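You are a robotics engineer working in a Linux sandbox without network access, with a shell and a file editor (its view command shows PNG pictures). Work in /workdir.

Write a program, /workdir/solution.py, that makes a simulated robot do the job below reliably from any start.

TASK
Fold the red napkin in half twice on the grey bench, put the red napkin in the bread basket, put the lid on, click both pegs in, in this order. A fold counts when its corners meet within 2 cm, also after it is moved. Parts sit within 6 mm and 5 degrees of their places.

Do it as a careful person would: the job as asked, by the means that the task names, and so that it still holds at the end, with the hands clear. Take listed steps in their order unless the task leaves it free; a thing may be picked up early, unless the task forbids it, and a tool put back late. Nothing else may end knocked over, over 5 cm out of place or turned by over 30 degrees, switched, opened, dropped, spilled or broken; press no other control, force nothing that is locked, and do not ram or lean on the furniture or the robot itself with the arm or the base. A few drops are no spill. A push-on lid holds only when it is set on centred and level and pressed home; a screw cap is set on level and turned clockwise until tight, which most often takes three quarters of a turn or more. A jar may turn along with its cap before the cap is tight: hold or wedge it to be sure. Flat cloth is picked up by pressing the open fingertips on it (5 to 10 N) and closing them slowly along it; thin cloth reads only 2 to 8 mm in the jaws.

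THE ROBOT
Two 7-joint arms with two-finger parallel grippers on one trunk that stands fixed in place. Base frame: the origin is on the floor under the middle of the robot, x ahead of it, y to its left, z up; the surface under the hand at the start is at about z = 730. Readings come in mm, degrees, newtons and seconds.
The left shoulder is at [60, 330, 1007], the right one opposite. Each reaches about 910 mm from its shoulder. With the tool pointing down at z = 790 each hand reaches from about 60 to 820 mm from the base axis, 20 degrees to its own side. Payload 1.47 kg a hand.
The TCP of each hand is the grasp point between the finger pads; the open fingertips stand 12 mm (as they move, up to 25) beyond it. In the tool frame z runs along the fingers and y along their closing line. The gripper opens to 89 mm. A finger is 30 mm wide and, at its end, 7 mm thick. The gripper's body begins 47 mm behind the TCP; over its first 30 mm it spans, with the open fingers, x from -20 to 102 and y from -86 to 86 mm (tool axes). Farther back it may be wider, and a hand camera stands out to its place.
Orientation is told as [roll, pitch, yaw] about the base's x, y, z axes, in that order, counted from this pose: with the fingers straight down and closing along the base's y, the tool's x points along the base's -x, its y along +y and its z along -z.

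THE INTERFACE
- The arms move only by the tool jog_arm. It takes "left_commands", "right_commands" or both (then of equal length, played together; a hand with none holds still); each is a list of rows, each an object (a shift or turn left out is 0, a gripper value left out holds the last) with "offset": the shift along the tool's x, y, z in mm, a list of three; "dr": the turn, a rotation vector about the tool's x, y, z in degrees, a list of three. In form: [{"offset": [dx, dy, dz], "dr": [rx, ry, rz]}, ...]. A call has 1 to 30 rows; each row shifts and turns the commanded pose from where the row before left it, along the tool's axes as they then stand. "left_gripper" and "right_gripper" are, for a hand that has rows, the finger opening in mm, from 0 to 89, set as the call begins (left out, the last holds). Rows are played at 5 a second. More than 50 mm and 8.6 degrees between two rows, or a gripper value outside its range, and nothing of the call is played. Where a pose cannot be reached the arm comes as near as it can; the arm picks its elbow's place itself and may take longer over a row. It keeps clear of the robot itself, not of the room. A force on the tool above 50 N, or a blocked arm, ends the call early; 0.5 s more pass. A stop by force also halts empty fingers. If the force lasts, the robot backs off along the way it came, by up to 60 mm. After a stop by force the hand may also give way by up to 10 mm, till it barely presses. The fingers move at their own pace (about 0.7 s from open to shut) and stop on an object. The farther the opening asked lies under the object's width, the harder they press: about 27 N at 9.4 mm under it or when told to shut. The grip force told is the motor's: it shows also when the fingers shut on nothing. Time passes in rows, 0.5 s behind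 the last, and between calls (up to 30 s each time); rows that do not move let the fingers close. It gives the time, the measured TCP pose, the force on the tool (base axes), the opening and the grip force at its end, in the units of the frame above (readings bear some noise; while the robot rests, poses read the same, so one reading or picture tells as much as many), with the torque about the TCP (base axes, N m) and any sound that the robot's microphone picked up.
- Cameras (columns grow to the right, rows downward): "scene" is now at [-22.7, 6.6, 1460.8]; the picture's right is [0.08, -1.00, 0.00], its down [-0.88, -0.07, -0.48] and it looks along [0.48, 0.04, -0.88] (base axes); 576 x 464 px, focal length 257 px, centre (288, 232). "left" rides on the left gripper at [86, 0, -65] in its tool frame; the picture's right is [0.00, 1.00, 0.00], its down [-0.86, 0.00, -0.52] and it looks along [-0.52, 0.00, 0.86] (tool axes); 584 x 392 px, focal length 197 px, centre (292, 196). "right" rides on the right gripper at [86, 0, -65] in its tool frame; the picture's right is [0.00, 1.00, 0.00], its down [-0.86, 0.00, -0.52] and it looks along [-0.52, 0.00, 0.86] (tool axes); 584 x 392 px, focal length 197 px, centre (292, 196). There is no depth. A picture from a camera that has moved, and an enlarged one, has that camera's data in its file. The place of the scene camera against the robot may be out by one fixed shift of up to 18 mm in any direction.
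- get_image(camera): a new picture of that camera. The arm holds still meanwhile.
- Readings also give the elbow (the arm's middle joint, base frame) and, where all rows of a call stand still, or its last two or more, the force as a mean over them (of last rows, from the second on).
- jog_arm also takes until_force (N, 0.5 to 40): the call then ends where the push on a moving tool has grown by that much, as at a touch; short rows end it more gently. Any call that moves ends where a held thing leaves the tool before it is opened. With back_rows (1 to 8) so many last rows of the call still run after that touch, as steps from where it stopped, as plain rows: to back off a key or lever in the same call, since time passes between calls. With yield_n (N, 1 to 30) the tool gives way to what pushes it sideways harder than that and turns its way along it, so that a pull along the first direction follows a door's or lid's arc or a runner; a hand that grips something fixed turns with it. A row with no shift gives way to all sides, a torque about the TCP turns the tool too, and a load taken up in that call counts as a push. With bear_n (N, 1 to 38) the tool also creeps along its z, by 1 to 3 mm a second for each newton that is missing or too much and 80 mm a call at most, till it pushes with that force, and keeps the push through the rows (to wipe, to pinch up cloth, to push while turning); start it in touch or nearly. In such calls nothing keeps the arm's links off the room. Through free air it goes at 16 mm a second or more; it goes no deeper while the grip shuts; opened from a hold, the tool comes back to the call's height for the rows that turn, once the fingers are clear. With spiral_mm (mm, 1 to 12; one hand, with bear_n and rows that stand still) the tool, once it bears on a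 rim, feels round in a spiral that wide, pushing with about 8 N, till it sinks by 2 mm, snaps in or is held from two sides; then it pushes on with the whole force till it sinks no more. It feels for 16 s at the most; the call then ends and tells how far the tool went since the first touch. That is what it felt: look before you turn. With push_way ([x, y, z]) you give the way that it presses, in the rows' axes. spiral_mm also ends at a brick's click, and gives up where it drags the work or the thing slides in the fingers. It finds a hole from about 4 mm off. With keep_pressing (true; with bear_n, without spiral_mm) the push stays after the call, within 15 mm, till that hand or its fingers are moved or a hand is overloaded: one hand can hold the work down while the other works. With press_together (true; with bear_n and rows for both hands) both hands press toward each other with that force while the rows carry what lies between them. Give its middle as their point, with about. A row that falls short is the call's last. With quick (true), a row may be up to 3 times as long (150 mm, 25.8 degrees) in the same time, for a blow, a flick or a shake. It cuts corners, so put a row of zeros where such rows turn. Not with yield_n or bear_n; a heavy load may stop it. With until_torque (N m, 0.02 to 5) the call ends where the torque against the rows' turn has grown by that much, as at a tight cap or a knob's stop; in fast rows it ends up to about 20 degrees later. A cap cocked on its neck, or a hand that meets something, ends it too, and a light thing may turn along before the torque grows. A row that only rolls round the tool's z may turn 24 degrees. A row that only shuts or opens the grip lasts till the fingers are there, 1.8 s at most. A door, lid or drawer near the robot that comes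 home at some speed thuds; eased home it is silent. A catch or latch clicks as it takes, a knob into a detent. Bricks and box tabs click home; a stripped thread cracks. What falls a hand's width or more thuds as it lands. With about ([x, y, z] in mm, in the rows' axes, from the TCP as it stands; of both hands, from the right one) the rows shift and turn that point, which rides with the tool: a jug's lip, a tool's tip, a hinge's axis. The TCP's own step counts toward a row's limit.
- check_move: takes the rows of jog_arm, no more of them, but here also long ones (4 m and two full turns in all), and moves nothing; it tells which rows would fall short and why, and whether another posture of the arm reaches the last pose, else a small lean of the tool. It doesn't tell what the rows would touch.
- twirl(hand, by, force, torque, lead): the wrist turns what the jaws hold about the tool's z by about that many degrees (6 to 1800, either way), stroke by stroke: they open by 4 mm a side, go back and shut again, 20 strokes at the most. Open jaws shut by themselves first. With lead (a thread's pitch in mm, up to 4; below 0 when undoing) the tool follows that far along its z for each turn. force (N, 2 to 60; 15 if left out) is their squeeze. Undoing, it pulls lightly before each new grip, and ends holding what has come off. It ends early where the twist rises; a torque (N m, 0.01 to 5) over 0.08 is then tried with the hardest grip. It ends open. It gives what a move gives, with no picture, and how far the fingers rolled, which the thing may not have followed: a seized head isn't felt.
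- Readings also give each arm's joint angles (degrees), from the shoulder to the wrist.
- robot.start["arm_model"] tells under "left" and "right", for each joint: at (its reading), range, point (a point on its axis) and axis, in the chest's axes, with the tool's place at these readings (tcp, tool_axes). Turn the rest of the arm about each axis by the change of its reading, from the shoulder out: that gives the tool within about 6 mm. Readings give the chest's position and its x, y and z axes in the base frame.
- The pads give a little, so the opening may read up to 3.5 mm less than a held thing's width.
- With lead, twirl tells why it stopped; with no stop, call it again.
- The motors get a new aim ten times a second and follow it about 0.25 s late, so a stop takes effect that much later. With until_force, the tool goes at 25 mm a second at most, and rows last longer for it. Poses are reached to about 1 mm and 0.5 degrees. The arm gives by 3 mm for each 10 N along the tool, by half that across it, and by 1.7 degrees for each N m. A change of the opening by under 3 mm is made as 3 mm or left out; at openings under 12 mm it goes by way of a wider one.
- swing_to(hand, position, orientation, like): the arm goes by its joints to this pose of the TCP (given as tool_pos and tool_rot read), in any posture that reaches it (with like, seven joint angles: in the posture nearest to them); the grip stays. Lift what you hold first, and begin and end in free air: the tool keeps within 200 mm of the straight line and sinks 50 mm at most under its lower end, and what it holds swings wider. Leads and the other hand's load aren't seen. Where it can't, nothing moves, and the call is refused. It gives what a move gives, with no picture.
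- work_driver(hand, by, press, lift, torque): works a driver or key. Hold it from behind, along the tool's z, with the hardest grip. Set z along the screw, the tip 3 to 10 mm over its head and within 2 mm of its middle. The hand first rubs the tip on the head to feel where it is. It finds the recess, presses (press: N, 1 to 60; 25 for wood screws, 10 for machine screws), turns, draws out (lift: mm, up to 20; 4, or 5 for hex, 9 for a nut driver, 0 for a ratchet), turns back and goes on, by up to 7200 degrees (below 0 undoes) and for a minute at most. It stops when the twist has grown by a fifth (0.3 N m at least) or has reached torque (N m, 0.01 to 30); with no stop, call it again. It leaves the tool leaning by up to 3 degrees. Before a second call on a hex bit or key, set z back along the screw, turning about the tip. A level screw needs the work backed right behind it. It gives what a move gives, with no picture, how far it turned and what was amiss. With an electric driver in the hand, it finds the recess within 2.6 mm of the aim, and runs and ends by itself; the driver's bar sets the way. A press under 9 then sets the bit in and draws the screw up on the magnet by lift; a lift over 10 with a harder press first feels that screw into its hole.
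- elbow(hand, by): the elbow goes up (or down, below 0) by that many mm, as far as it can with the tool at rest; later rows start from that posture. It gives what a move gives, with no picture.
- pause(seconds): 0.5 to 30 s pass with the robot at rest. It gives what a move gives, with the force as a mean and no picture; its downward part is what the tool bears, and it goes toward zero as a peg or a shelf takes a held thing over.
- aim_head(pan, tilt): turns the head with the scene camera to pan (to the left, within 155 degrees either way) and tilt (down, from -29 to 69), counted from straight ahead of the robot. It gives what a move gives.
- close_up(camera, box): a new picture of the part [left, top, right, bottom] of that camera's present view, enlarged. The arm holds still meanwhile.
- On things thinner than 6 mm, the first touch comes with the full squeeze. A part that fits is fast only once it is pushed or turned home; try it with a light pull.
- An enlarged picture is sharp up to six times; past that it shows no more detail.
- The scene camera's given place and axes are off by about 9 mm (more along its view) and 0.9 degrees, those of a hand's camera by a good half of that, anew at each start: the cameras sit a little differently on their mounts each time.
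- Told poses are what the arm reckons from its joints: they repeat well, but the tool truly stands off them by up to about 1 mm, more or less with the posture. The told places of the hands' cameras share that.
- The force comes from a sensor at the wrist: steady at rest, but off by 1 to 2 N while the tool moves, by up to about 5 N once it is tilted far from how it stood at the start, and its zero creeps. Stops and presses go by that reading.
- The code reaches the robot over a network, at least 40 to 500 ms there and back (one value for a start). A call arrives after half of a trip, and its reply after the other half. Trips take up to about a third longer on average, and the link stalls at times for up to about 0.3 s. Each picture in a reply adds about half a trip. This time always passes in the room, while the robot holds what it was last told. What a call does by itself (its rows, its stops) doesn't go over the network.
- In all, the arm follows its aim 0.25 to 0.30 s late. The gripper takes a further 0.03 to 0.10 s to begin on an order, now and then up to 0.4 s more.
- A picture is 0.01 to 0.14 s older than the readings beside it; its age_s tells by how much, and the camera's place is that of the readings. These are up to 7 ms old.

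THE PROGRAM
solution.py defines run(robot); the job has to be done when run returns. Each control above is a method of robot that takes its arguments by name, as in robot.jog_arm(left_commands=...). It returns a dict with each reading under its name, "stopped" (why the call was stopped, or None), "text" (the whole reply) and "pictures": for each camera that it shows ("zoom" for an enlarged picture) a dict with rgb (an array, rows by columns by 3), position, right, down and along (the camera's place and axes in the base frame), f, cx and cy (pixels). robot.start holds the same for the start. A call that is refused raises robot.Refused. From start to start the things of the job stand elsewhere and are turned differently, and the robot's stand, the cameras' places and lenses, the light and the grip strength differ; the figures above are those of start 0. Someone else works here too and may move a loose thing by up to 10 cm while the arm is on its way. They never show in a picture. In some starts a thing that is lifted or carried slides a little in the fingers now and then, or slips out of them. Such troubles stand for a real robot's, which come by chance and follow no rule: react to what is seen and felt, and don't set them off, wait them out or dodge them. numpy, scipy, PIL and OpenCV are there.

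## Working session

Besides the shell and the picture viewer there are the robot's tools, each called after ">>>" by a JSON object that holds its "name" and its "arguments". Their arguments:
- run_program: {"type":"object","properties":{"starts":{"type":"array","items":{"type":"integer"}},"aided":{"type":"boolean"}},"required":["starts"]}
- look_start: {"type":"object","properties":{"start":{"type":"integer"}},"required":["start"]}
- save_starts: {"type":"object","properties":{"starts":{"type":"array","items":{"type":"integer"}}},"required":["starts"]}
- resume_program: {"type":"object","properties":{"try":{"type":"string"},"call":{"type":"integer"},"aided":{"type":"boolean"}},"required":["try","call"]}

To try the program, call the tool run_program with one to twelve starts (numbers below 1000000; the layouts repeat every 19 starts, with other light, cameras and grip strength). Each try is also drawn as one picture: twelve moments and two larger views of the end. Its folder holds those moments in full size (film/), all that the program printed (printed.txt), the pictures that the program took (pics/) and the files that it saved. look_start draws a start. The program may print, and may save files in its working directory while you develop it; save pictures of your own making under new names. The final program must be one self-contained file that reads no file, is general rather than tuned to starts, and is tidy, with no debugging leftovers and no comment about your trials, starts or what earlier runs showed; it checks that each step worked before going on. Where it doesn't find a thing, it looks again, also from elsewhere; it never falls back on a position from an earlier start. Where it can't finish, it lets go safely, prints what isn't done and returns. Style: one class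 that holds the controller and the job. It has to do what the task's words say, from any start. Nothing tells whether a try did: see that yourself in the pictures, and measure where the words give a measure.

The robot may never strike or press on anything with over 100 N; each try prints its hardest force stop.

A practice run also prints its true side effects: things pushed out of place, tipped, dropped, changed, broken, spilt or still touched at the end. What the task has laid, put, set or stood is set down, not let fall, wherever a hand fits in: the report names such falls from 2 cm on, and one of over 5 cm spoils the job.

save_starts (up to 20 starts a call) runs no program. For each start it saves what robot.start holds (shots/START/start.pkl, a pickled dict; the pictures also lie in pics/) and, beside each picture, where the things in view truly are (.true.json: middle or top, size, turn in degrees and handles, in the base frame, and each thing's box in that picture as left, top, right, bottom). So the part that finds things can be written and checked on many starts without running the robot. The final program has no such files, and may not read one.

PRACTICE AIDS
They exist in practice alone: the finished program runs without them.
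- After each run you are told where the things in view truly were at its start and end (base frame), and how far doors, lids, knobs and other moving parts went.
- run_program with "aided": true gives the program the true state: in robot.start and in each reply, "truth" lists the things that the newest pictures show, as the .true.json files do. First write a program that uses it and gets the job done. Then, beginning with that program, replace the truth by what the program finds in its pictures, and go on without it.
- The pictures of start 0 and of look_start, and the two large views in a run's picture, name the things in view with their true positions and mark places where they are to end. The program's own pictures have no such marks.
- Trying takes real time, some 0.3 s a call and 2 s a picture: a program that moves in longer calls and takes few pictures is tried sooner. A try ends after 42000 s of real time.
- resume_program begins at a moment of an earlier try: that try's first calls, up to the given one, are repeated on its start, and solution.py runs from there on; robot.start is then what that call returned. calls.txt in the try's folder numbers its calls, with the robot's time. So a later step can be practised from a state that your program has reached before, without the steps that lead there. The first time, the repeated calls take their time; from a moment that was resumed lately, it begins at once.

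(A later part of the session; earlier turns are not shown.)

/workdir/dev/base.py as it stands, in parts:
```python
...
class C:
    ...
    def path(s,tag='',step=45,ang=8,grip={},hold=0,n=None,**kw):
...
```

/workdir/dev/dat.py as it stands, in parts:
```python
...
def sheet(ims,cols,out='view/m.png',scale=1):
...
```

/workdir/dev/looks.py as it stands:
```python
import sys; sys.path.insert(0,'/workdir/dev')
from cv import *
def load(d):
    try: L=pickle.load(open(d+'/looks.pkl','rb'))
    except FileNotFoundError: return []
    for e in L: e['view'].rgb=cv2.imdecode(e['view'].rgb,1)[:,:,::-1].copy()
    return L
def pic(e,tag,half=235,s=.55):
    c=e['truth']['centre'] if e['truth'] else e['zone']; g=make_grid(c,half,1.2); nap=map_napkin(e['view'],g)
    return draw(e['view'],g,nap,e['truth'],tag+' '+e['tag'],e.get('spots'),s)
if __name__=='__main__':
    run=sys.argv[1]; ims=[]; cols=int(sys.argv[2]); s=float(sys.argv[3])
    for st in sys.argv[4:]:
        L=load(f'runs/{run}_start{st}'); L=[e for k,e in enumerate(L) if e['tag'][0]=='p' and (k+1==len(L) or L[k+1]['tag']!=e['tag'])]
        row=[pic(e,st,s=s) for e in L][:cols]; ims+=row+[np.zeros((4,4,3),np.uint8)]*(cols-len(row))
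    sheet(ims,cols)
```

```bash
cd /workdir; cat src/e_rigid.py; cat dev/z3.py; cat res.sh lg.sh build.sh; ls dev
```

```text
    # ------------------------------------------------------------ the lid

    def set_down(self, hand, pose, early=14., late=5., force=4.):
        """Lower what a hand holds till it touches, about at pose. Gives how far over pose that was."""
        self.travel({hand: shifted(pose, UP * early)}, height=early + pose.tip[2] - BENCH_Z)
        self.move({hand: shifted(pose, -UP * late)}, step=4., until_force=force)
        return self.pose(hand).tip[2] - pose.tip[2]

    def let_go(self, hand, opening, rise=60.):
        """Open a little and rise."""
        self.hold([hand], 1, grip=opening)
        pose = self.pose(hand)
        self.go({hand: [shifted(pose, -25 * pose.axes[:, 2]), self.hover(hand, pose, rise, opening)]}, step=25.)

    def take_knob(self, hand, pose, opening):
        """Come down on the lid's knob and close on it. Gives the pose at which it was taken."""
        self.go({hand: shifted(pose, UP * 22)}, grip=opening)
        if self.move({hand: pose}, step=6., until_force=8):
            raise RuntimeError('the fingers landed on the knob')
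        self.hold([hand], 1, grip=0)
        if not 12 < self.opening(hand) < 36:
            raise RuntimeError('the knob was missed')
        self.taken[hand] = self.pose(hand)
        return self.pose(hand)

    def carry_lid(self, hand, centre, yaw=None, level=0.):
        """Take the lid by its knob and set it down at centre, with its holes along yaw, so high over the bench."""
        lid = self.lid
        yaw = lid.yaw if yaw is None else yaw
        options = [(wrist_yaw(hand, lid.centre, lid.yaw + 90 + a), wrist_yaw(hand, centre, yaw + 90 + b))
                   for a in (0, 180) for b in (0, 180)]
        (pick_yaw, _), (put_yaw, _) = min(options, key=lambda o: max(o[0][1], o[1][1], 110) + .3 * abs(o[0][0] - o[1][0]))
        pick = self.aim(hand, at(lid.centre, KNOB_GRIP), pick_yaw, 50)
        self.travel({hand: shifted(pick, UP * 75)}, grip=50, settle=1)
        view = self.picture(hand)
        pair = find_hole_pair(view, lid.centre, TAB_TOP, LID_HOLE)
        seen = pair.centre if pair else find_knob(view, lid.centre, 40)
        if seen is None or norm(at(seen) - lid.centre) > 10:
            raise RuntimeError('the lid is no longer where it was')
        held = self.take_knob(hand, shifted(pick, (pair or lid).centre - lid.centre), 50)
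        put = make_pose(at(centre, held.tip[2] - BENCH_Z + level), put_yaw, spin(UP * (put_yaw - pick_yaw)) @ held.lean)
        self.make_room(hand, centre)
        self.go({hand: shifted(held, UP * 75)}, step=20.)
        self.go({hand: make_pose(at(centre, KNOB_GRIP + 75), put.yaw, put.lean)}, step=30.)
        if self.opening(hand) < 12:
            raise RuntimeError('the lid slipped out')
        if self.set_down(hand, put, early=26.) > 7 and level:
            raise RuntimeError('the lid does not sink onto the basket')
        lid.centre, lid.yaw, lid.level = at(centre), yaw, level + TAB_TOP
        self.let_go(hand, 50)

    def lid_spot(self):
        """A place for the lid that both hands reach."""
        near = (self.basket.centre[:2] + vec(0, 330) + vec(self.wall - 380, 0)) / 2
        for room in (175, 160, 145):
            spot = self.free_spot(HANDS, room, lambda xy: np.linalg.norm(xy - near, axis=1), [self.lid], 140, 180)
            if spot is not None:
                return spot
        raise RuntimeError('there is no room to set the lid down')

    def measure_lid(self, hand):
        """Measure the lid. One that lies askew on something is set down flat instead."""
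        if self.locate(hand, self.lid):
            return
        views = [self.look(hand, at(self.lid.centre + vec(x, 0, 0), 50), 260, 330) for x in (-110, 20)]
        knobs = [find_knob(view, self.lid.centre, 170) for view in views]
        if any(knob is None for knob in knobs):
            raise RuntimeError("the lid's knob is not seen")
        knob, spot = meeting_point(views, knobs), self.lid_spot()
        pick = self.aim(hand, knob + UP * (KNOB_GRIP - KNOB_MIDDLE), bearing(outward(hand, knob)) + 180, 64)
        self.travel({hand: shifted(pick, UP * 50)}, grip=64)
        held = self.take_knob(hand, pick, 64)
        self.taken[hand] = make_pose(at(spot, KNOB_GRIP), held.yaw, held.lean)
        self.make_room(hand, spot)
        raise RuntimeError('the lid lies askew')

    # ------------------------------------------------------------ the pegs

    def examine(self, hand, peg):
        """Look at a peg from close above. Gives the peg as it lies now."""
        centre = peg.centre
        for _ in range(3):
            found = self.note_pegs(self.look(hand, centre, 60, 200, pitch=0., grip=40), make_grid(centre, 60, .5))
            if found and min(norm(peg.centre - centre) for peg in found) < 30:
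                return min(found, key=lambda peg: norm(peg.centre - centre))
            found = found or self.note_pegs(self.look(hand, centre, 190, 380), make_grid(centre, 190, 1.2))
            if not found:
                break
            centre = min((peg.centre for peg in found), key=lambda place: norm(place - centre))
        raise RuntimeError('a peg is no longer where it was')

    def peg_grips(self, hand, peg, by_pin=False):
        """Ways to take a lying peg as (cost, pose, opening), best first: across its head, or else by its ends."""
        kinds = [(offset, askew, 38 + abs(askew) / 4, abs(offset + 11) + abs(askew) / 2)
                 for offset in (-19, -11, -3, 3) for askew in (0, -12, 12)]
        kinds += [(0, 90 + askew, 58, 25 + abs(askew)) for askew in (0, -6, 6)]
        kinds = [(offset, turn + flip, opening, cost) for offset, turn, opening, cost in kinds for flip in (0, 180)]
        grips = []
        for offset, turn, opening, cost in [(PIN_GRIP, 180, 26, 0)] if by_pin else kinds:
            yaw = bearing(peg.way) + turn
            tip = at(peg.centre + offset * peg.way, 5)
            pitch = self.aim(hand, tip, yaw, opening, uneven=7.).lean @ heading(yaw)
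            pose = self.aim(hand, tip + .18 * pitch * heading(yaw), yaw, opening, uneven=7.)
            sink = min(fingertips(pose, width)[:, 2].min() for width in (opening, opening - 14)) - BENCH_Z - 1.5
            pose = shifted(pose, -UP * sink)
            cost += self.strain(hand, pose, opening, [peg]) + .03 * wrist_yaw(hand, pose.tip, yaw)[1]
            grips.append((cost + by_pin * 2 * norm(pose.lean), pose, opening))
        return sorted(grips, key=lambda grip: grip[0])

    def take_peg(self, hand, peg, pose, opening):
        """Close a hand on a lying peg. Gives the pose at which it was taken."""
        self.make_room(hand, pose.tip)
        self.travel({hand: shifted(pose, -pose.axes[:, 2] * 28)}, grip=opening, height=80.)
        if self.move({hand: pose}, step=6., until_force=8) and self.pose(hand).tip[2] > pose.tip[2] + 4:
            raise RuntimeError('the fingers landed on something beside the peg')
        self.hold([hand], 1, grip=40 if opening > 50 else 0)
        if not self.holding(hand):
            raise RuntimeError('the peg was missed')
        self.pegs = [other for other in self.pegs if other is not peg]
        self.taken[hand] = self.pose(hand)
        return self.pose(hand)

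    def move_peg(self, hand, peg, spot):
        """Bring a peg to spot, its pin away from the robot; one that lies by the wall is only drawn off it."""
        _, pose, opening = self.peg_grips(hand, peg)[0]
        held = self.take_peg(hand, peg, pose, opening)
        if opening > 50:
            spot, rotation = peg.centre - vec(85, 0, 0), np.eye(3)
            self.go({hand: shifted(held, vec(-85, 0, 1.5))}, step=12.)
        else:
            middle = bearing(outward(hand, spot)) + 180
            turns = [wrap(way - bearing(peg.way)) + lap for way in (0, 45, -45, 90) for lap in (-360, 0, 360)]
            turn = next((turn for turn in turns if abs(held.yaw + turn - middle) < 140), middle - held.yaw)
            rotation = spin(UP * turn)
            put = make_pose(at(spot, PEG_RADIUS) + rotation @ (held.tip - peg.centre), held.yaw + turn, rotation @ held.lean)
            self.make_room(hand, spot)
            self.travel({hand: shifted(put, UP * 10)}, height=self.headroom(held.tip, spot))
            if not self.holding(hand):
                raise RuntimeError('the peg slipped out')
            self.move({hand: shifted(put, -UP * 1.5)}, step=4., until_force=3)
        self.let_go(hand, opening)
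        self.pegs.append(SimpleNamespace(centre=at(spot, PEG_RADIUS), way=rotation @ peg.way, whole=True))
        return self.pegs[-1]

    def lay_peg(self, hand, peg):
        """Lay down a peg that stands on its head."""
        way = unit(at((self.wall - BENCH_DEPTH / 2, 0)) - at(peg.centre))
        pose = self.aim(hand, at(peg.centre, 8), bearing(way), 44)
        held = self.take_peg(hand, peg, pose, 44)
        tilted = make_pose(at(peg.centre + 40 * way, 22), held.yaw, -way * 45)
        self.go({hand: [shifted(held, UP * 25), shifted(tilted, UP * 12)]}, step=20.)
        self.move({hand: shifted(tilted, -UP * 12)}, step=4., until_force=3)
        self.let_go(hand, 44)

    def headroom(self, start, end):
        """How high fingertips have to pass between two places."""
        points = np.linspace(start, end, 30)
        return 105. if min(weave_distance(points, thing).min() for thing in (self.lid, self.basket)) < 70 else 38.

    def fetch_peg(self):
        """Take a loose peg by its pin with the left hand."""
        if not self.pegs:
            raise RuntimeError('no loose peg is seen')
        peg = min(self.pegs, key=lambda peg: self.peg_grips('left', peg, by_pin=True)[0][0])
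        for _ in range(5):
            hand = 'left' if peg.centre[1] > -100 else 'right'
            peg = self.examine(hand, peg)
            if not peg.whole:
                self.lay_peg(hand, peg)
                continue
            cost, pose, opening = self.peg_grips('left', peg, by_pin=True)[0]
            if hand == 'left' and cost < 12:
                return self.take_peg(hand, peg, pose, opening)
            near = (peg.centre[:2] + 2 * vec(self.wall - 320, 130)) / 3
            spot = self.free_spot({hand, 'left'}, 70, lambda xy: np.linalg.norm(xy - near, axis=1), [peg], edge=130, back=200)
            peg = self.move_peg(hand, peg, spot)
        raise RuntimeError('the peg does not lie so that its pin can be taken')

    def hand_over(self, insert, seat):
        """Pass the peg, held by its pin, to the right hand, so that it hangs upright at the pose insert."""
        head_way = unit((0, -1, 1))
        place = vec(min(self.wall - 300, 540), max(self.basket.centre[1] + 380, 40), BENCH_Z + 75)
        give = make_pose(place, 270, (0, -45, 0))
        top = place - give.axes[:, 2] * (PEG_RADIUS - 1.5) + head_way * (PIN_GRIP + PEG_LENGTH / 2)
        frame = tool_axes(180, (0, 45, 0)) @ tool_axes(insert.yaw).T
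        take = make_pose(top + frame @ (insert.tip - seat), *yaw_and_lean(frame @ insert.axes))
        take.yaw = wrist_yaw('right', take.tip, take.yaw)[0]
        self.travel({'left': give, 'right': shifted(take, head_way * 60)}, grip={'left': 0, 'right': 40}, height=75.)
        if not self.holding('left'):
            raise RuntimeError('the peg slipped out')
        self.go({'left': give, 'right': shifted(take, head_way * 22)}, settle=1)
        if self.move({'right': take}, step=6., until_force=6):
            raise RuntimeError('the right hand met the peg end on')
        self.hold(['right'], 1, grip=0)
        if not 14 < self.opening('right') < 25:
            raise RuntimeError('the right hand missed the peg')
        self.taken['right'] = self.peg_home = make_pose(at(place + vec(0, -60, 0), 24), take.yaw, take.lean)
        self.peg_ready = True
        self.hold(['left'], 1, grip=40)
        self.go({'left': shifted(give, -give.axes[:, 2] * 60)}, step=20., settle=1)

    def hole_pose(self, hole, outside, height, opening):
        """The right hand's pose so far outside and over the top of a seated peg, closing along the lid's rim."""
        out = unit(at(hole) - self.basket.centre)
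        poses = [self.aim('right', at(hole, PEG_TOP + height) + outside * out, bearing(way), opening) for way in (out, -out)]
        return min(poses, key=lambda pose: self.strain('right', pose, opening, [self.basket, self.lid]))

    def stand_peg(self, index):
        """Stand a peg in one of the holes, through the lid's tab."""
        hole, sightings = self.seats[index], []
        if not self.holding('right'):
            self.fetch_peg()
            self.hand_over(self.hole_pose(hole, 3, -HEAD_GRIP, 40), at(hole, PEG_TOP))
        middle = bearing(outward('right', hole)) + 180
        for yaw in sorted((middle - 90, middle + 90), key=lambda yaw: abs(yaw - self.pose('right').yaw)):
            sightings += find_holes(self.look('right', hole, 35, 200, yaw, 0.), hole, BLOCK_TOP, BASKET_HOLE, 25)[:1]
        if len(sightings) < 2 or norm(sightings[0][1] - sightings[1][1]) > 8:
            raise RuntimeError('the hole for the peg is not seen')
        self.seats[index] = (sightings[0][1] + sightings[1][1]) / 2
        insert = self.hole_pose(self.seats[index], 3, -HEAD_GRIP, 40)
        self.travel({'right': shifted(insert, UP * 30)}, height=110., settle=1)
        if not self.holding('right'):
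            raise RuntimeError('the peg slipped out')
        self.peg_ready = self.snapped = False
        self.move({'right': shifted(insert, UP * 2)}, step=4., until_force=10)
        if self.pose('right').tip[2] - insert.tip[2] > 11:
            self.hold(['right'], 3, bear_n=10, spiral_mm=4)
        pose = self.pose('right')
        if pose.tip[2] - insert.tip[2] > 11:
            self.go({'right': shifted(pose, UP * 30)}, step=15.)
            raise RuntimeError('the peg does not enter its hole')
        self.seats[index] += (pose.tip - insert.tip) * vec(1, 1, 0)
        self.let_go('right', 40, 38.)

    def press_peg(self, index):
        """Press a standing peg with closed fingers. Gives by how much it is higher than a seated one in the end.

        A slow push would tip the basket, so the pushes are short, each a little deeper than the last.
        """
        pose = self.hole_pose(self.seats[index], 0, 0, 0)
        inward, seated, proud = -outward('right', pose.tip), skimming(pose, 0, 0).tip[2], np.inf
        self.hold(['right'], 1, grip=0)
        self.travel({'right': skimming(pose, 0, 18)}, height=PEG_TOP + 28, settle=1)
        for depth in (14, 21, 25, 29, 33, 37, 37, 0):
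            touched = self.move({'right': shifted(pose, -UP * 4)}, step=3., until_force=2)
            top = self.pose('right')
            proud = top.tip[2] - seated if touched else np.inf
            if not (touched and depth) or proud < (4 if self.snapped else 1.5):
                break
            self.move({'right': shifted(top, 2 * inward - 2.5 * UP)}, settle=1)
            top = self.pose('right')
            self.move({'right': [shifted(top, depth * (BEND * inward - UP)), shifted(top, 2.5 * UP - 2 * inward),
                                 shifted(top, 12 * UP - 2 * inward)]}, limit=True)
        self.go({'right': self.hover('right', pose, 50, 0)})
        return proud

    def pull_peg(self, index):
        """Try a standing peg with a light pull. Gives whether it is fast; a loose one comes out and stays in the hand."""
        pose = self.hole_pose(self.seats[index], 3, 3 - HEAD_GRIP, 50)
        self.travel({'right': shifted(pose, UP * 32)}, grip=50, height=PEG_TOP + 20, settle=3)
        idle = self.force('right')[2]
        self.move({'right': pose}, step=5., until_force=6)
        self.hold(['right'], 1, grip=0)
        held = self.pose('right')
        self.move({'right': shifted(held, UP * 22)}, step=6., settle=3)
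        if self.force('right')[2] > idle - .9:
            self.taken['right'] = self.peg_home
            return False
        self.move({'right': held}, step=6., settle=1)
        self.let_go('right', 50, 38.)
        return True

    def peg_stands(self, index):
        """Whether a peg's head shows over one of the holes."""
        top = at(self.seats[index], PEG_TOP + 4)
        grid = make_grid(top, 40, .7)
        head = colours(*top_view(self.look('right', top, 50, 200, pitch=0.), grid, PEG_TOP + 4)).peg
        return head[np.linalg.norm(grid.xy - top[:2], axis=-1) < 12].mean() > .35
def tilt_for(thick, width): return np.degrees(np.arcsin(thick / (width + 7)))
def steps_scoop(job, edge, out, yaw, steps, shots=()):
    """steps: width, depth of the inner pad, tilt, force (0: in the air at that height)"""
    posed = lambda width, depth, tilt, force: make_pose(edge + (max(width, 6) / 2 - depth) * out, yaw, -tilt * out)
    job.press({'right': posed(*steps[0])}, steps[0][0], steps[0][3]); cop(job, 'pressed')
    for k, s in enumerate(steps[1:], 1):
        p = posed(*s); p.tip[2] = job.pose('right').tip[2]
        if s[3] > 0: job.move({'right': p}, 10. if s[0] else 3., s[0], settle=1, bear_n=s[3])
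        else:
            p = skimming(make_pose(at(p.tip), p.yaw, p.lean), s[0], -s[3] + 1.7); job.move({'right': p}, 10., s[0], settle=1)
        cop(job, 'step')
        if k in shots: tips(job, 'step')
    job.move({'right': shifted(job.pose('right'), UP * 12)}); tips(job, 'lifted %d' % run_no()); stack(job, 'lifted', out)
    p = job.pose('right'); job.move({'right': [make_pose(p.tip + UP * 15 + 15 * out, p.yaw), make_pose(p.tip + UP * 60 + 90 * out, p.yaw)]}, 22., settle=1); stack(job, 'drawn', out)
    rgb = job.robot.get_image(camera='right')['pictures']['right']['rgb']; _tips.append(0); cv2.imwrite('tip_%02d.png' % len(_tips), np.asarray(rgb)[:, :, ::-1])
def still(widths, thick, force, outside=6):
    return [(w, widths[0] - outside, tilt_for(thick, max(w, 24)), force) for w in widths]
V = {
 108: (0, still((62, 50, 38, 26, 0), 2.3, 12)),
 109: (0, still((72, 60, 48), 2.3, 12) + [(24, 42, 7, 6), (0, 33, 7, 6)]),
 110: (0, still((50, 38, 26, 0), 2.3, 12)),
 111: (0, still((72, 60, 46), 2.3, 12) + [(46, 66, 0, -4), (0, 46, 0, -4)]),
}
def VARIANT(job, nap, edge, out, yaw):
    lat, steps = V[run_no()]; steps_scoop(job, edge + lat * across(out), out, yaw, steps, (2,))
#!/bin/bash
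# res.sh RUN : one line a start
for d in runs/$1*; do echo -n "${d##*start}: "; grep "RES\|Error" $d/log.txt | grep -v "holds\|RES op\|cleared\|zone\|log(\|hanging\|RES half\|RES quarter\|RES stowed\|RES f[123]\|RES curl" | sed 's/RES //; s/call [0-9]* t [0-9]* sides.*open//; s/ top \([0-9]*\).0//; s/stopped in //; s/PRINT Trying again: /!/; s/=== //; s/call [0-9]* t [0-9]*//' | cut -c1-50 | tr -s ' ' | uniq | tr '\n' '|'; echo; done
#!/bin/bash
# compact log: lg.sh DIR [from-pattern]
grep -v "^#[0-9]* [0-9.]* r[0-9.]* [a-z_/]* \(clos\|get_\)" $1/log.txt | sed 's/ J\[.*//; s/; the commanded pose.*//; s/stopped in row/row/; s/the force on the tool changed by as much as was asked/touch/; s/ r[0-9]*\.[0-9] / /; s/main\///; s/jog_ //; s/l\[ *-\?0\. *-\?0\.\] //' | tr -s ' ' | awk '/^ /{printf "%s", $0; next}{printf "\n%s", $0}' | cut -c1-${2:-230}
#!/bin/sh
cd /workdir; cat src/*.py dev/debug.py "$@" > solution.py; python3 -c "import ast;ast.parse(open('solution.py').read())"
base.py
cal.py
cal2.py
cop.py
corn.py
curls.py
cv.py
dat.py
debug.py
e1.py
e10.py
e11.py
e12.py
e13.py
e14.py
e15.py
e16.py
e17.py
e18.py
e19.py
e2.py
e20.py
e3.py
e4.py
e5.py
e6.py
e7.py
e8.py
e9.py
ed.py
f2.py
film.py
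joints.py
k1.py
k2.py
k3.py
k4.py
k5.py
kb.py
layers.py
lib.py
looks.py
m1.py
m2.py
m3.py
mock.py
mounts.pkl
off.py
p1.py
pre.py
r1.py
r2.py
r3.py
r4.py
r5.py
rect.py
s1.py
seq.py
sheet.py
sill.py
t1.py
t10.py
t11.py
t12.py
t13.py
t14.py
t2.py
t20.py
t21.py
t22.py
t23.py
t3.py
t4.py
t5.py
t6.py
t7.py
t8.py
t9.py
tags.py
tips2.py
tipsheet.py
v.py
variant
x1.py
x2.py
y1.py
y2.py
z1.py
z2.py
z3.py
zoomc.py
```

```bash
cd /workdir; ./res.sh 112 | cut -c1-900; echo; ./res.sh 117 | cut -c1-700
```

```text
39: p0s 0.26|p1 0.65|p1s 0.84|p2 0.97|p2s 0.98|curl c1 true 7.0 seen 11 dir -45|FLIP|p3 0.99|p3s 1.0|p4 0.97|p4s 0.97|p5 0.98|p5s 0.99|p6 1.0|p6s 1.0|p7 0.97|p7s 0.99|p8 0.98|p8s 0.99|p9 0.97|p9s 0.97|p10 0.97|p10s 0.99|p11 0.95|p11s 0.97|p12 0.97|p12s 0.98|p13 0.98|p13s 0.98|p14 0.97|p14s 0.99|
40: p0s 0.32|!something slipped out of a hand|p0s 0.32|p1 0.74|p1s 0.89|p2 0.91|p2s 1.0|curl c1 true 1.0 seen -1 dir -45|curl c3 true 1.0 seen 3 dir 135|half true 5 seen 9|ridge 3.0 3.0|!the ridge in the napkin was missed|half true 15 seen 99|TOP|p1 0.31|TOP|p2 0.49|p3 0.78|p3s 0.87|p4 0.97|p4s 0.97|p5 0.97|p5s 1.0|p6 0.96|p6s 1.0|p7 0.99|p7s 1.0|p8 0.98|p8s 0.98|
41: p0s 0.2|p1 0.38|p2 0.93|p2s 0.98|p3 0.95|p3s 0.99|curl c1 true 14.0 seen 8 dir 44|curl c3 true 12.0 seen 13 dir -136|half true 25 seen 14|ridge 3.3 3.3|quarter true 27 seen 15|scoop 5.6|p0s 0.22|TOP|p1 0.46|p2 0.68|p2s 0.72|p3 0.98|p3s 1.0|p4 0.99|curl c3 true 10.0 seen 11 dir -45|FLIP|p5 0.98|curl c3 true 11.0 seen 11 dir -44|curl c1 true 15.0 seen 12 dir 136|half true 21 seen 14|ridge 3.6 0.0|!the ridge in the napkin was missed|half true 11 seen 99|TOP|
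42: p0s 0.3|!the lid is no longer where it was|p0s 0.3|!the lid is no longer where it was|p0s 0.3|!the lid is no longer where it was|p0s 0.3|!the lid is no longer where it was|p0s 0.3|!the lid is no longer where it was|p0s 0.3|!the lid is no longer where it was|p0s 0.3|!the lid is no longer where it was|p0s 0.3|!the lid is no longer where it was|p0s 0.3|!the lid is no longer where it was|p0s 0.3|!the lid is no longer where it was|p0s 0.3|!the lid is no longer where it was|p0s 0.3|!the lid is no longer where it was|p0s 0.3|!the lid is no longer where it was|p0s 0.3|!the lid is no longer where it was|p0s 0.3|!the lid is no longer where it was|p0s 0.3|!the lid is no longer where it was|p0s 0.3|!the lid is no longer where it was|p0s 0.3|!the lid is no longer where it was|p0s 0.3|!the lid is no longer where it was|p0s 0.3|!the lid is no longer where it was|p0s 0.3|!the lid is no longer where 
43: p0s 0.32|p1 0.78|p1s 0.87|p2 0.98|p2s 0.99|curl c3 true 1.0 seen 0 dir 45|curl c1 true 1.0 seen -2 dir -135|half true 4 seen 6|ridge 3.7 3.9|quarter true 10 seen 10|scoop 3.7|scoop 3.2|scoop 3.7|!not all layers of the napkin were caught|quarter true 26 seen 29|TOP|p1 0.24|TOP|p2 0.19|TOP|p3 0.19|TOP|p4 0.22|TOP|p5 0.2|TOP|p6 0.27|TOP|p7 0.33|p8 0.8|p8s 0.84|
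44: p0s 0.27|p1 0.45|p2 0.94|p2s 0.97|curl c3 true 1.0 seen -1 dir 46|curl c1 true 1.0 seen 2 dir -134|half true 6 seen 8|ridge 2.7 3.2|quarter true 14 seen 9|scoop 6.5|stowed true 11 seen 12|part True min 27|!something slipped out of a hand|part True min 31|!something slipped out of a hand|!the lid or the basket is not seen|!something slipped out of a hand|!the lid or the basket is not seen|part True min 40|!the peg does not enter its hole|!the lid or the basket is not seen|!the peg does not enter its hole|part True min 50|PRINT The job is done.|
45: p0s 0.31|p1 0.63|p1s 0.76|p2 1.0|curl c1 true 13.0 seen 12 dir 45|FLIP|p3 1.0|curl c3 true 13.0 seen 9 dir -44|curl c1 true 6.0 seen 5 dir 136|half true 13 seen 16|ridge 2.9 3.6|quarter true 16 seen 10|scoop 4.3|stowed true 16 seen 15|part True min 25|!something slipped out of a hand|!the lid lies askew|part True min 31|part True min 34|part True min 39|PRINT The job is done.|
47: p0s 0.28|p1 0.61|p1s 0.77|!row 8 (left hand): the force on the tool passed i|p2s 0.68|TOP|p3 0.83|p3s 0.97|curl c1 true 7.0 seen 7 dir 43|curl c3 true 1.0 seen 3 dir -137|half true 7 seen 14|ridge 2.7 3.5|quarter true 60 seen 99|TOP|p1 0.56|p2 0.56|TOP|p3 0.65|p3s 0.65|p4 0.97|p4s 0.98|curl c3 true 3.0 seen 3 dir 45|curl c1 true 15.0 seen 16 dir -135|FLIP|p5 0.99|p5s 1.0|curl c1 true 8.0 seen 4 dir 46|curl c3 true 2.0 seen 4 dir -134|half true 13 seen 17|ridge 2.7 3.9|quarter true 12 seen 12|scoop 5.9|
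48: p0s 0.28|p1 0.8|p1s 0.97|curl c1 true 1.0 seen 1 dir -47|curl c3 true 1.0 seen -1 dir 133|half true 6 seen 10|ridge 3.1 2.8|!the ridge in the napkin was missed|half true 13 seen 99|TOP|p1 0.23|TOP|p2 0.25|TOP|p3 0.29|TOP|p4 0.47|p5 0.64|p5s 0.69|p6 0.66|p6s 0.89|p7 0.92|p7s 0.96|!row 13 (left hand): the arm was blocked (hand on |p8s 0.56|TOP|p9 0.45|TOP|p10 0.7|p10s 0.7|
49: p0s 0.22|p1 0.4|p2 0.81|p2s 0.86|p3 0.96|p3s 0.98|curl c1 true 22.0 seen 21 dir 44|FLIP|p4 0.98|curl c1 true 1.0 seen 0 dir 42|curl c3 true 1.0 seen 1 dir -138|half true 9 seen 6|ridge 3.6 3.9|quarter true 9 seen 11|scoop 5.2|stowed true 9 seen 8|part True min 35|!something slipped out of a hand|part True min 38|!something slipped out of a hand|part True min 43|!something slipped out of a hand|part True min 50|PRINT The job is done.|
50: p0s 0.25|p1 0.45|p2 0.64|p2s 0.69|p3 0.98|p3s 1.0|curl c3 true 1.0 seen 0 dir -45|curl c1 true 1.0 seen 0 dir 135|half true 4 seen 15|ridge 4.0 4.0|quarter true 12 seen 9|scoop 4.7|stowed true 13 seen 9|part True min 34|part True min 37|part True min 40|part True min 45|PRINT The job is done.|
51: p0s 0.3|p1 0.71|p1s 0.88|p2 0.98|p2s 1.0|curl c1 true 15.0 seen 13 dir -46|FLIP|p3 0.99|curl c3 true 10.0 seen 8 dir 45|curl c1 true 1.0 seen 2 dir -135|half true 9 seen 15|ridge 2.7 3.1|quarter true 17 seen 17|TOP|p1 0.56|p2 0.76|p2s 0.97|curl c3 true 3.0 seen 2 dir 46|curl c1 true 1.0 seen 2 dir -134|half true 6 seen 17|ridge 2.7 4.1|quarter true 13 seen 14|scoop 4.8|stowed true 50 seen 99|p0s 0.26|TOP|p1 0.33|p2 0.41|

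39: gap 85.0 scoop 44.0|p0s 0.26|p1 0.66|p1s 0.78|p2 0.88|p2s 0.89|p3 0.99|curl c1 true 5 seen 3|curl c3 true 1 seen 1|half true 7 seen 5|ridge 3.5 2.3|!the ridge in the napkin was missed|half true 30 seen 99|TOP|p1 0.48|TOP|
40: gap 128.0 scoop 33.0|p0s 0.32|p1 0.75|p1s 0.86|p2 0.97|p2s 1.0|curl c1 true 2 seen 1|curl c3 true 1 seen 2|half true 7 seen 6|ridge 3.0 3.0|quarter true 24 seen 27|TOP|
41: gap 85.0 scoop 33.0|p0s 0.2|p1 0.39|p2 0.63|p2s 0.86|p3 0.88|p3s 0.94|p4 0.99|p4s 0.99|curl c1 true 10 seen 9|curl c3 true 1 seen -1|IRON c1(-14,10) > c1(0,10)|p4i 0.99|curl c1 true 10 seen 8|curl c3 true 1 seen 0|half true 19 seen 10|IRON c1(-17,11) c2(-7,2) > c1(-1,10) c2(8,1)|half true 19 seen 16|ridge 3.6 2.3|ridge 3.6 2.6|quarter true 21 seen 14|IRON c0(-8,1) c1(-19,13) c2(-1,4) c3(-2,3) > c0(0,|quarter true 15 seen 8|scoop 2.6 err 20|!not all layers of the napkin were caught|quarter true 20 seen 17|IRON c0(-9,1) c1(-14,13) c2(-1,3) c3(-3,2) > c0(0,|quarter true 17 seen 17|scoop 11.2 err 17|!not all layers of the napkin were caught|quarter true 18 seen 17|IRON c0(-10,1) c1(-13,12) c
42: gap 128.0 scoop 44.0|p0s 0.3|p1 0.53|p2 0.75|p2s 0.77|p3 0.97|p3s 0.99|p4 0.96|p4s 0.97|p5 0.98|p5s 0.98|p6 0.98|
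43: gap 85.0 scoop 44.0|p0s 0.32|p1 0.74|p1s 0.84|p2 0.96|p2s 0.98|curl c3 true 1 seen -1|curl c1 true 1 seen -2|half true 4 seen 4|ridge 3.7 2.8|quarter true 10 seen 8|scoop 12.9 err 10|!not all layers of the napkin were caught|quarter true 10 seen 7|scoop 2.8 err 11|moved 22|moved 14|stowed true 10 seen 99|
44: gap 128.0 scoop 33.0|p0s 0.27|p1 0.35|p2 0.62|p2s 0.62|p3 0.93|p3s 0.98|curl c1 true 14 seen 11|curl c3 true 1 seen 2|IRON c1(-12,14) > c1(10,46)|p3i 0.99|curl c1 true 8 seen 6|curl c3 true 1 seen 2|half true 8 seen 12|IRON c1(-3,9) c2(-2,1) > c1(10,11) c2(11,1)|half true 10 seen 7|ridge 4.1 11.6|ridge 4.1 11.9|!the ridge in the napkin was missed|half true 9 seen 99|TOP|
45: gap 85.0 scoop 33.0|p0s 0.31|p1 0.56|p2 0.98|curl c3 true 9 seen 10|curl c1 true 1 seen 0|IRON c3(4,9) > c3(20,3)|p2i 0.99|curl c3 true 3 seen 5|curl c1 true 1 seen 1|half true 9 seen 8|ridge 2.9 3.2|quarter true 67 seen 99|TOP|p1 0.48|TOP|
47: gap 85.0 scoop 44.0|p0s 0.28|!the peg was missed|p0s 0.28|p1 0.75|p1s 0.75|p2 0.97|curl c1 true 1 seen 3|curl c3 true 1 seen 0|half true 18 seen 18|ridge 3.1 10.9|ridge 3.1 2.3|!the ridge in the napkin was missed|half true 11 seen 99|TOP|p1 0.89|p1s 0.99|curl c1 true 1 seen 1|curl c3 true 1 seen -1|half true 13 seen 11|ridge 3.1 12.5|ridge 3.1 10.1|!the ridge in the napkin was missed|half true 12 seen 99|TOP|
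48: gap 128.0 scoop 33.0|p0s 0.28|p1 0.7|p1s 0.76|p2 0.95|p2s 1.0|curl c1 true 1 seen 2|curl c3 true 1 seen -1|half true 4 seen 7|ridge 3.6 3.6|quarter true 7 seen 5|scoop 12.9 err 8|!not all layers of the napkin were caught|quarter true 8 seen 5|scoop 12.3 err 7|!not all layers of the napkin were caught|quarter true 8 seen 5|scoop 12.3 err 8|!not all layers of the napkin were caught|quarter true 8 seen 6|scoop 12.3 err 8|!not all layers of the napkin were caught|quarter true 8 seen 8|scoop 2.5 err 10|!not all layers of the napkin were caught|quarter true 9 seen 5|scoop 2.8 err 12|moved 15|moved 10|stowed true 9 seen 9|part True min 41|
49: gap 85.0 scoop 33.0|p0s 0.22|!the knob was missed|p0s 0.22|!something slipped out of a hand|p0s 0.22|!something slipped out of a hand|p0s 0.22|p1 0.44|p2 0.66|p2s 0.72|p3 0.91|p3s 0.95|p4 0.97|p4s 0.99|p5 0.97|p5s 0.98|curl c1 true 24 seen 25|curl c3 true 1 seen 1|IRON c1(-22,24) > c1(16,17)|
50: gap 128.0 scoop 44.0|p0s 0.25|!the peg was missed|p0s 0.25|!something slipped out of a hand|p0s 0.25|p1 0.49|p2 0.56|p3 0.97|p3s 0.97|p4 0.99|p4s 0.99|p5 0.93|p5s 1.0|
51: gap 85.0 scoop 44.0|p0s 0.3|p1 0.64|p1s 0.76|p2 0.98|p2s 1.0|curl c3 true 1 seen 1|curl c1 true 16 seen 16|IRON c1(-7,16) > c1(19,13)|p2i 0.98|curl c3 true 1 seen 0|curl c1 true 13 seen 11|half true 5 seen 7|ridge 3.1 12.2|ridge 3.1 3.1|quarter true 51 seen 99|TOP|
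```

```bash
cd /workdir; for d in runs/112_* runs/116_* runs/117_*; do echo "== $d"; grep "RES" $d/log.txt | grep -A3 "=== ridge" | grep "ridge\|hanging\|=== quarter\|PRINT" | cut -c1-170; done 2>/dev/null | head -150
```

```text
== runs/112_start39
== runs/112_start40
RES === ridge 3.0 3.0
RES PRINT Trying again: the ridge in the napkin was missed
== runs/112_start41
RES === ridge 3.3 3.3
RES hanging [[670, 69, 34], [699, 54, 44], [687, 63, 30], [680, 62, 27]] max 34 open 0.06 top 201.0 op 3.3 3.3
RES === ridge 3.6 0.0
RES PRINT Trying again: the ridge in the napkin was missed
== runs/112_start42
== runs/112_start43
RES === ridge 3.7 3.9
RES hanging [[752, 88, 30], [742, 90, 34], [743, 94, 38], [759, 90, 35]] max 17 open 0.05 top 204.0 op 3.9 3.7
== runs/112_start44
RES === ridge 2.7 3.2
RES hanging [[687, 168, 33], [672, 166, 33], [664, 168, 39], [685, 164, 41]] max 23 open 0.06 top 207.0 op 3.2 2.7
== runs/112_start45
RES === ridge 2.9 3.6
RES hanging [[689, 143, 37], [697, 137, 31], [700, 141, 31], [723, 143, 35]] max 34 open 0.05 top 206.0 op 3.6 2.9
== runs/112_start47
RES === ridge 2.7 3.5
RES hanging [[685, 252, 54], [702, 211, 16], [692, 216, 13], [681, 245, 51]] max 58 open 0.05 top 200.0 op 3.5 2.7
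RES === ridge 2.7 3.9
RES hanging [[681, 236, 31], [699, 232, 38], [664, 234, 33], [678, 232, 30]] max 35 open 0.07 top 202.0 op 3.9 2.7
== runs/112_start48
RES === ridge 3.1 2.8
RES PRINT Trying again: the ridge in the napkin was missed
== runs/112_start49
RES === ridge 3.6 3.9
RES hanging [[757, 87, 35], [761, 85, 40], [746, 84, 34], [752, 82, 36]] max 16 open 0.06 top 206.0 op 3.9 3.6
== runs/112_start50
RES === ridge 4.0 4.0
RES hanging [[701, 148, 35], [703, 145, 30], [721, 139, 34], [720, 134, 39]] max 23 open 0.06 top 205.0 op 4.0 4.0
== runs/112_start51
RES === ridge 2.7 3.1
RES hanging [[668, 146, 32], [672, 133, 24], [681, 136, 23], [694, 142, 33]] max 26 open 0.06 top 199.0 op 3.1 2.7
RES === ridge 2.7 4.1
RES hanging [[672, 142, 40], [670, 134, 37], [681, 140, 34], [691, 133, 38]] max 21 open 0.06 top 204.0 op 4.1 2.7
== runs/116_start54
RES === ridge 2.9 4.0
RES hanging [[724, 94, 31], [719, 94, 33], [720, 99, 40], [740, 97, 35]] max 21 open 0.06 top 205.0 op 4.0 2.9
RES === ridge 2.9 2.0
RES PRINT Trying again: the ridge in the napkin was missed
== runs/116_start55
RES === ridge 3.5 2.9
RES hanging [[670, 103, 41], [715, 94, 40], [707, 75, 21], [680, 100, 41]] max 50 open 0.06 top 205.0 op 2.9 3.5
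RES === ridge 3.5 3.5
RES hanging [[665, 102, 38], [701, 99, 44], [698, 94, 36], [691, 92, 33]] max 36 open 0.05 top 206.0 op 3.5 3.5
== runs/116_start56
RES === ridge 3.2 3.2
RES hanging [[702, 75, 39], [730, 82, 47], [730, 76, 30], [729, 77, 34]] max 29 open 0.06 top 209.0 op 3.2 3.2
RES PRINT Trying again: it found no way there; nothing moved
== runs/116_start58
RES === ridge 2.9 12.3
RES PRINT Trying again: the ridge in the napkin was missed
== runs/116_start59
== runs/116_start60
RES === ridge 3.6 3.6
RES hanging [[683, 63, 33], [687, 68, 46], [660, 66, 37], [672, 65, 29]] max 28 open 0.06 top 201.0 op 3.6 3.6
== runs/116_start61
RES === ridge 3.9 3.5
RES hanging [[718, 161, 34], [712, 135, 36], [722, 153, 31], [747, 166, 36]] max 46 open 0.06 top 204.0 op 3.5 3.9
== runs/116_start62
RES === ridge 4.3 4.0
RES hanging [[767, 79, 16], [774, 87, 35], [751, 87, 34], [763, 69, 18]] max 27 open 0.07 top 198.0 op 3.2 4.3
== runs/116_start63
RES === ridge 2.8 3.7
RES hanging [[662, 165, 33], [684, 163, 33], [705, 166, 31], [711, 168, 39]] max 49 open 0.07 top 204.0 op 3.7 2.8
== runs/116_start64
== runs/116_start65
RES === ridge 3.2 2.1
RES hanging [[779, 13, 1], [722, -53, 1], [779, -95, 1], [821, 57, 41]] max 162 open 0.12 top 193.0 op 1.5 3.2
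== runs/116_start66
== runs/117_start39
RES === ridge 3.5 2.3
RES === ridge 3.5 2.3
RES PRINT Trying again: the ridge in the napkin was missed
== runs/117_start40
RES === ridge 3.0 3.0
RES hanging [[732, 88, 31], [755, 85, 34], [738, 78, 12], [727, 77, 15]] max 34 open 0.05 top 200.0 op 3.0 3.0
== runs/117_start41
RES === ridge 3.6 2.3
RES === ridge 3.6 2.6
RES hanging [[658, 59, 43], [701, 52, 50], [692, 66, 33], [670, 60, 32]] max 44 open 0.07 top 210.0 op 2.6 3.3
== runs/117_start42
== runs/117_start43
RES === ridge 3.7 2.8
RES hanging [[757, 89, 28], [747, 86, 31], [744, 90, 36], [761, 89, 34]] max 17 open 0.06 top 202.0 op 2.8 3.7
== runs/117_start44
RES === ridge 4.1 11.6
RES === ridge 4.1 11.9
RES PRINT Trying again: the ridge in the napkin was missed
== runs/117_start45
RES === ridge 2.9 3.2
RES hanging [[705, 104, 2], [691, 142, 42], [672, 139, 54], [708, 100, 4]] max 72 open 0.07 top 196.0 op 2.9 2.9
== runs/117_start47
RES === ridge 3.1 10.9
RES === ridge 3.1 2.3
RES PRINT Trying again: the ridge in the napkin was missed
RES === ridge 3.1 12.5
RES === ridge 3.1 10.1
RES PRINT Trying again: the ridge in the napkin was missed
== runs/117_start48
RES === ridge 3.6 3.6
RES hanging [[688, 98, 33], [709, 99, 37], [709, 100, 34], [687, 90, 30]] max 24 open 0.05 top 204.0 op 3.6 3.6
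== runs/117_start49
== runs/117_start50
== runs/117_start51
RES === ridge 3.1 12.2
RES === ridge 3.1 3.1
RES hanging [[703, 149, 29], [692, 174, 53], [683, 182, 69], [710, 161, 39]] max 55 open 0.08 top 214.0 op 3.1 3.1
```

```bash
cd /workdir; cat dev/tips2.py dev/tags.py; ls runs | tail -60 | tr '\n' ' '
```

```text
import sys,glob,cv2,numpy as np,re
kind,cols,s=sys.argv[1],int(sys.argv[2]),float(sys.argv[3]); ims=[]
for r in sys.argv[4:]:
    for d in sorted(glob.glob('/workdir/runs/'+r+'*')):
        tags=[]
        for l in open(d+'/log.txt'):
            if l.startswith('RES === ridge'): tags+=['open','ridge']
            if l.startswith('RES === scoop'): tags+=['scoop']
        for t,f in zip(tags,sorted(glob.glob(d+'/tip_*.png'))):
            if t in kind:
                im=cv2.imread(f); cv2.putText(im,d.split('start')[-1],(500,40),0,1.2,(0,255,255),3); ims.append(cv2.resize(im,(int(584*s),int(392*s)),interpolation=cv2.INTER_AREA))
ims+=[np.zeros_like(ims[0])]*(-len(ims)%cols)
cv2.imwrite('/workdir/view/m.png',np.vstack([np.hstack(ims[k:k+cols]) for k in range(0,len(ims),cols)]))
# tags.py RUN COLS SCALE HALF tag,tag starts...
import sys; sys.path.insert(0,'/workdir/dev')
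from looks import *
run=sys.argv[1]; cols=int(sys.argv[2]); s=float(sys.argv[3]); half=float(sys.argv[4]); tags=sys.argv[5].split(','); ims=[]
for d in sorted(glob.glob(f'runs/{run}_*')):
    st=d.split('start')[-1]
    if sys.argv[6:] and st not in sys.argv[6:]: continue
    for e in load(d):
        if e['tag'] in tags: ims.append(pic(e,st,half,s))
sheet(ims,cols)
099_start25 099_start27 099_start31 099_start32 099_start33 099_start34 099_start35 099_start36 099_start37 100_start19 101_start19 102_start19 103_start19 104_start19 105_start19 106_start19 107_start19 108_start19 109_start19 110_start19 111_start19 112_start39 112_start40 112_start41 112_start42 112_start43 112_start44 112_start45 112_start47 112_start48 112_start49 112_start50 112_start51 113_start39 114_start39 115_start39 116_start54 116_start55 116_start56 116_start58 116_start59 116_start60 116_start61 116_start62 116_start63 116_start64 116_start65 116_start66 117_start39 117_start40 117_start41 117_start42 117_start43 117_start44 117_start45 117_start47 117_start48 117_start49 117_start50 117_start51 
```

```bash
cd /workdir; cat dev/looks.py; python3 - <<'E'
import sys; sys.path.insert(0,'/workdir/dev')
from looks import *
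ims=[]
for d,sel in (('runs/112_start39',range(5,29)),):
    L=[e for e in load(d) if e['tag'][0]=='p']
    for k in sel:
        if k<len(L): ims.append(pic(L[k],'39',230,.62))
sheet(ims,6)
E
```

```text
import sys; sys.path.insert(0,'/workdir/dev')
from cv import *
def load(d):
    try: L=pickle.load(open(d+'/looks.pkl','rb'))
    except FileNotFoundError: return []
    for e in L: e['view'].rgb=cv2.imdecode(e['view'].rgb,1)[:,:,::-1].copy()
    return L
def pic(e,tag,half=235,s=.55):
    c=e['truth']['centre'] if e['truth'] else e['zone']; g=make_grid(c,half,1.2); nap=map_napkin(e['view'],g)
    return draw(e['view'],g,nap,e['truth'],tag+' '+e['tag'],e.get('spots'),s)
if __name__=='__main__':
    run=sys.argv[1]; ims=[]; cols=int(sys.argv[2]); s=float(sys.argv[3])
    for st in sys.argv[4:]:
        L=load(f'runs/{run}_start{st}'); L=[e for k,e in enumerate(L) if e['tag'][0]=='p' and (k+1==len(L) or L[k+1]['tag']!=e['tag'])]
        row=[pic(e,st,s=s) for e in L][:cols]; ims+=row+[np.zeros((4,4,3),np.uint8)]*(cols-len(row))
    sheet(ims,cols)
```

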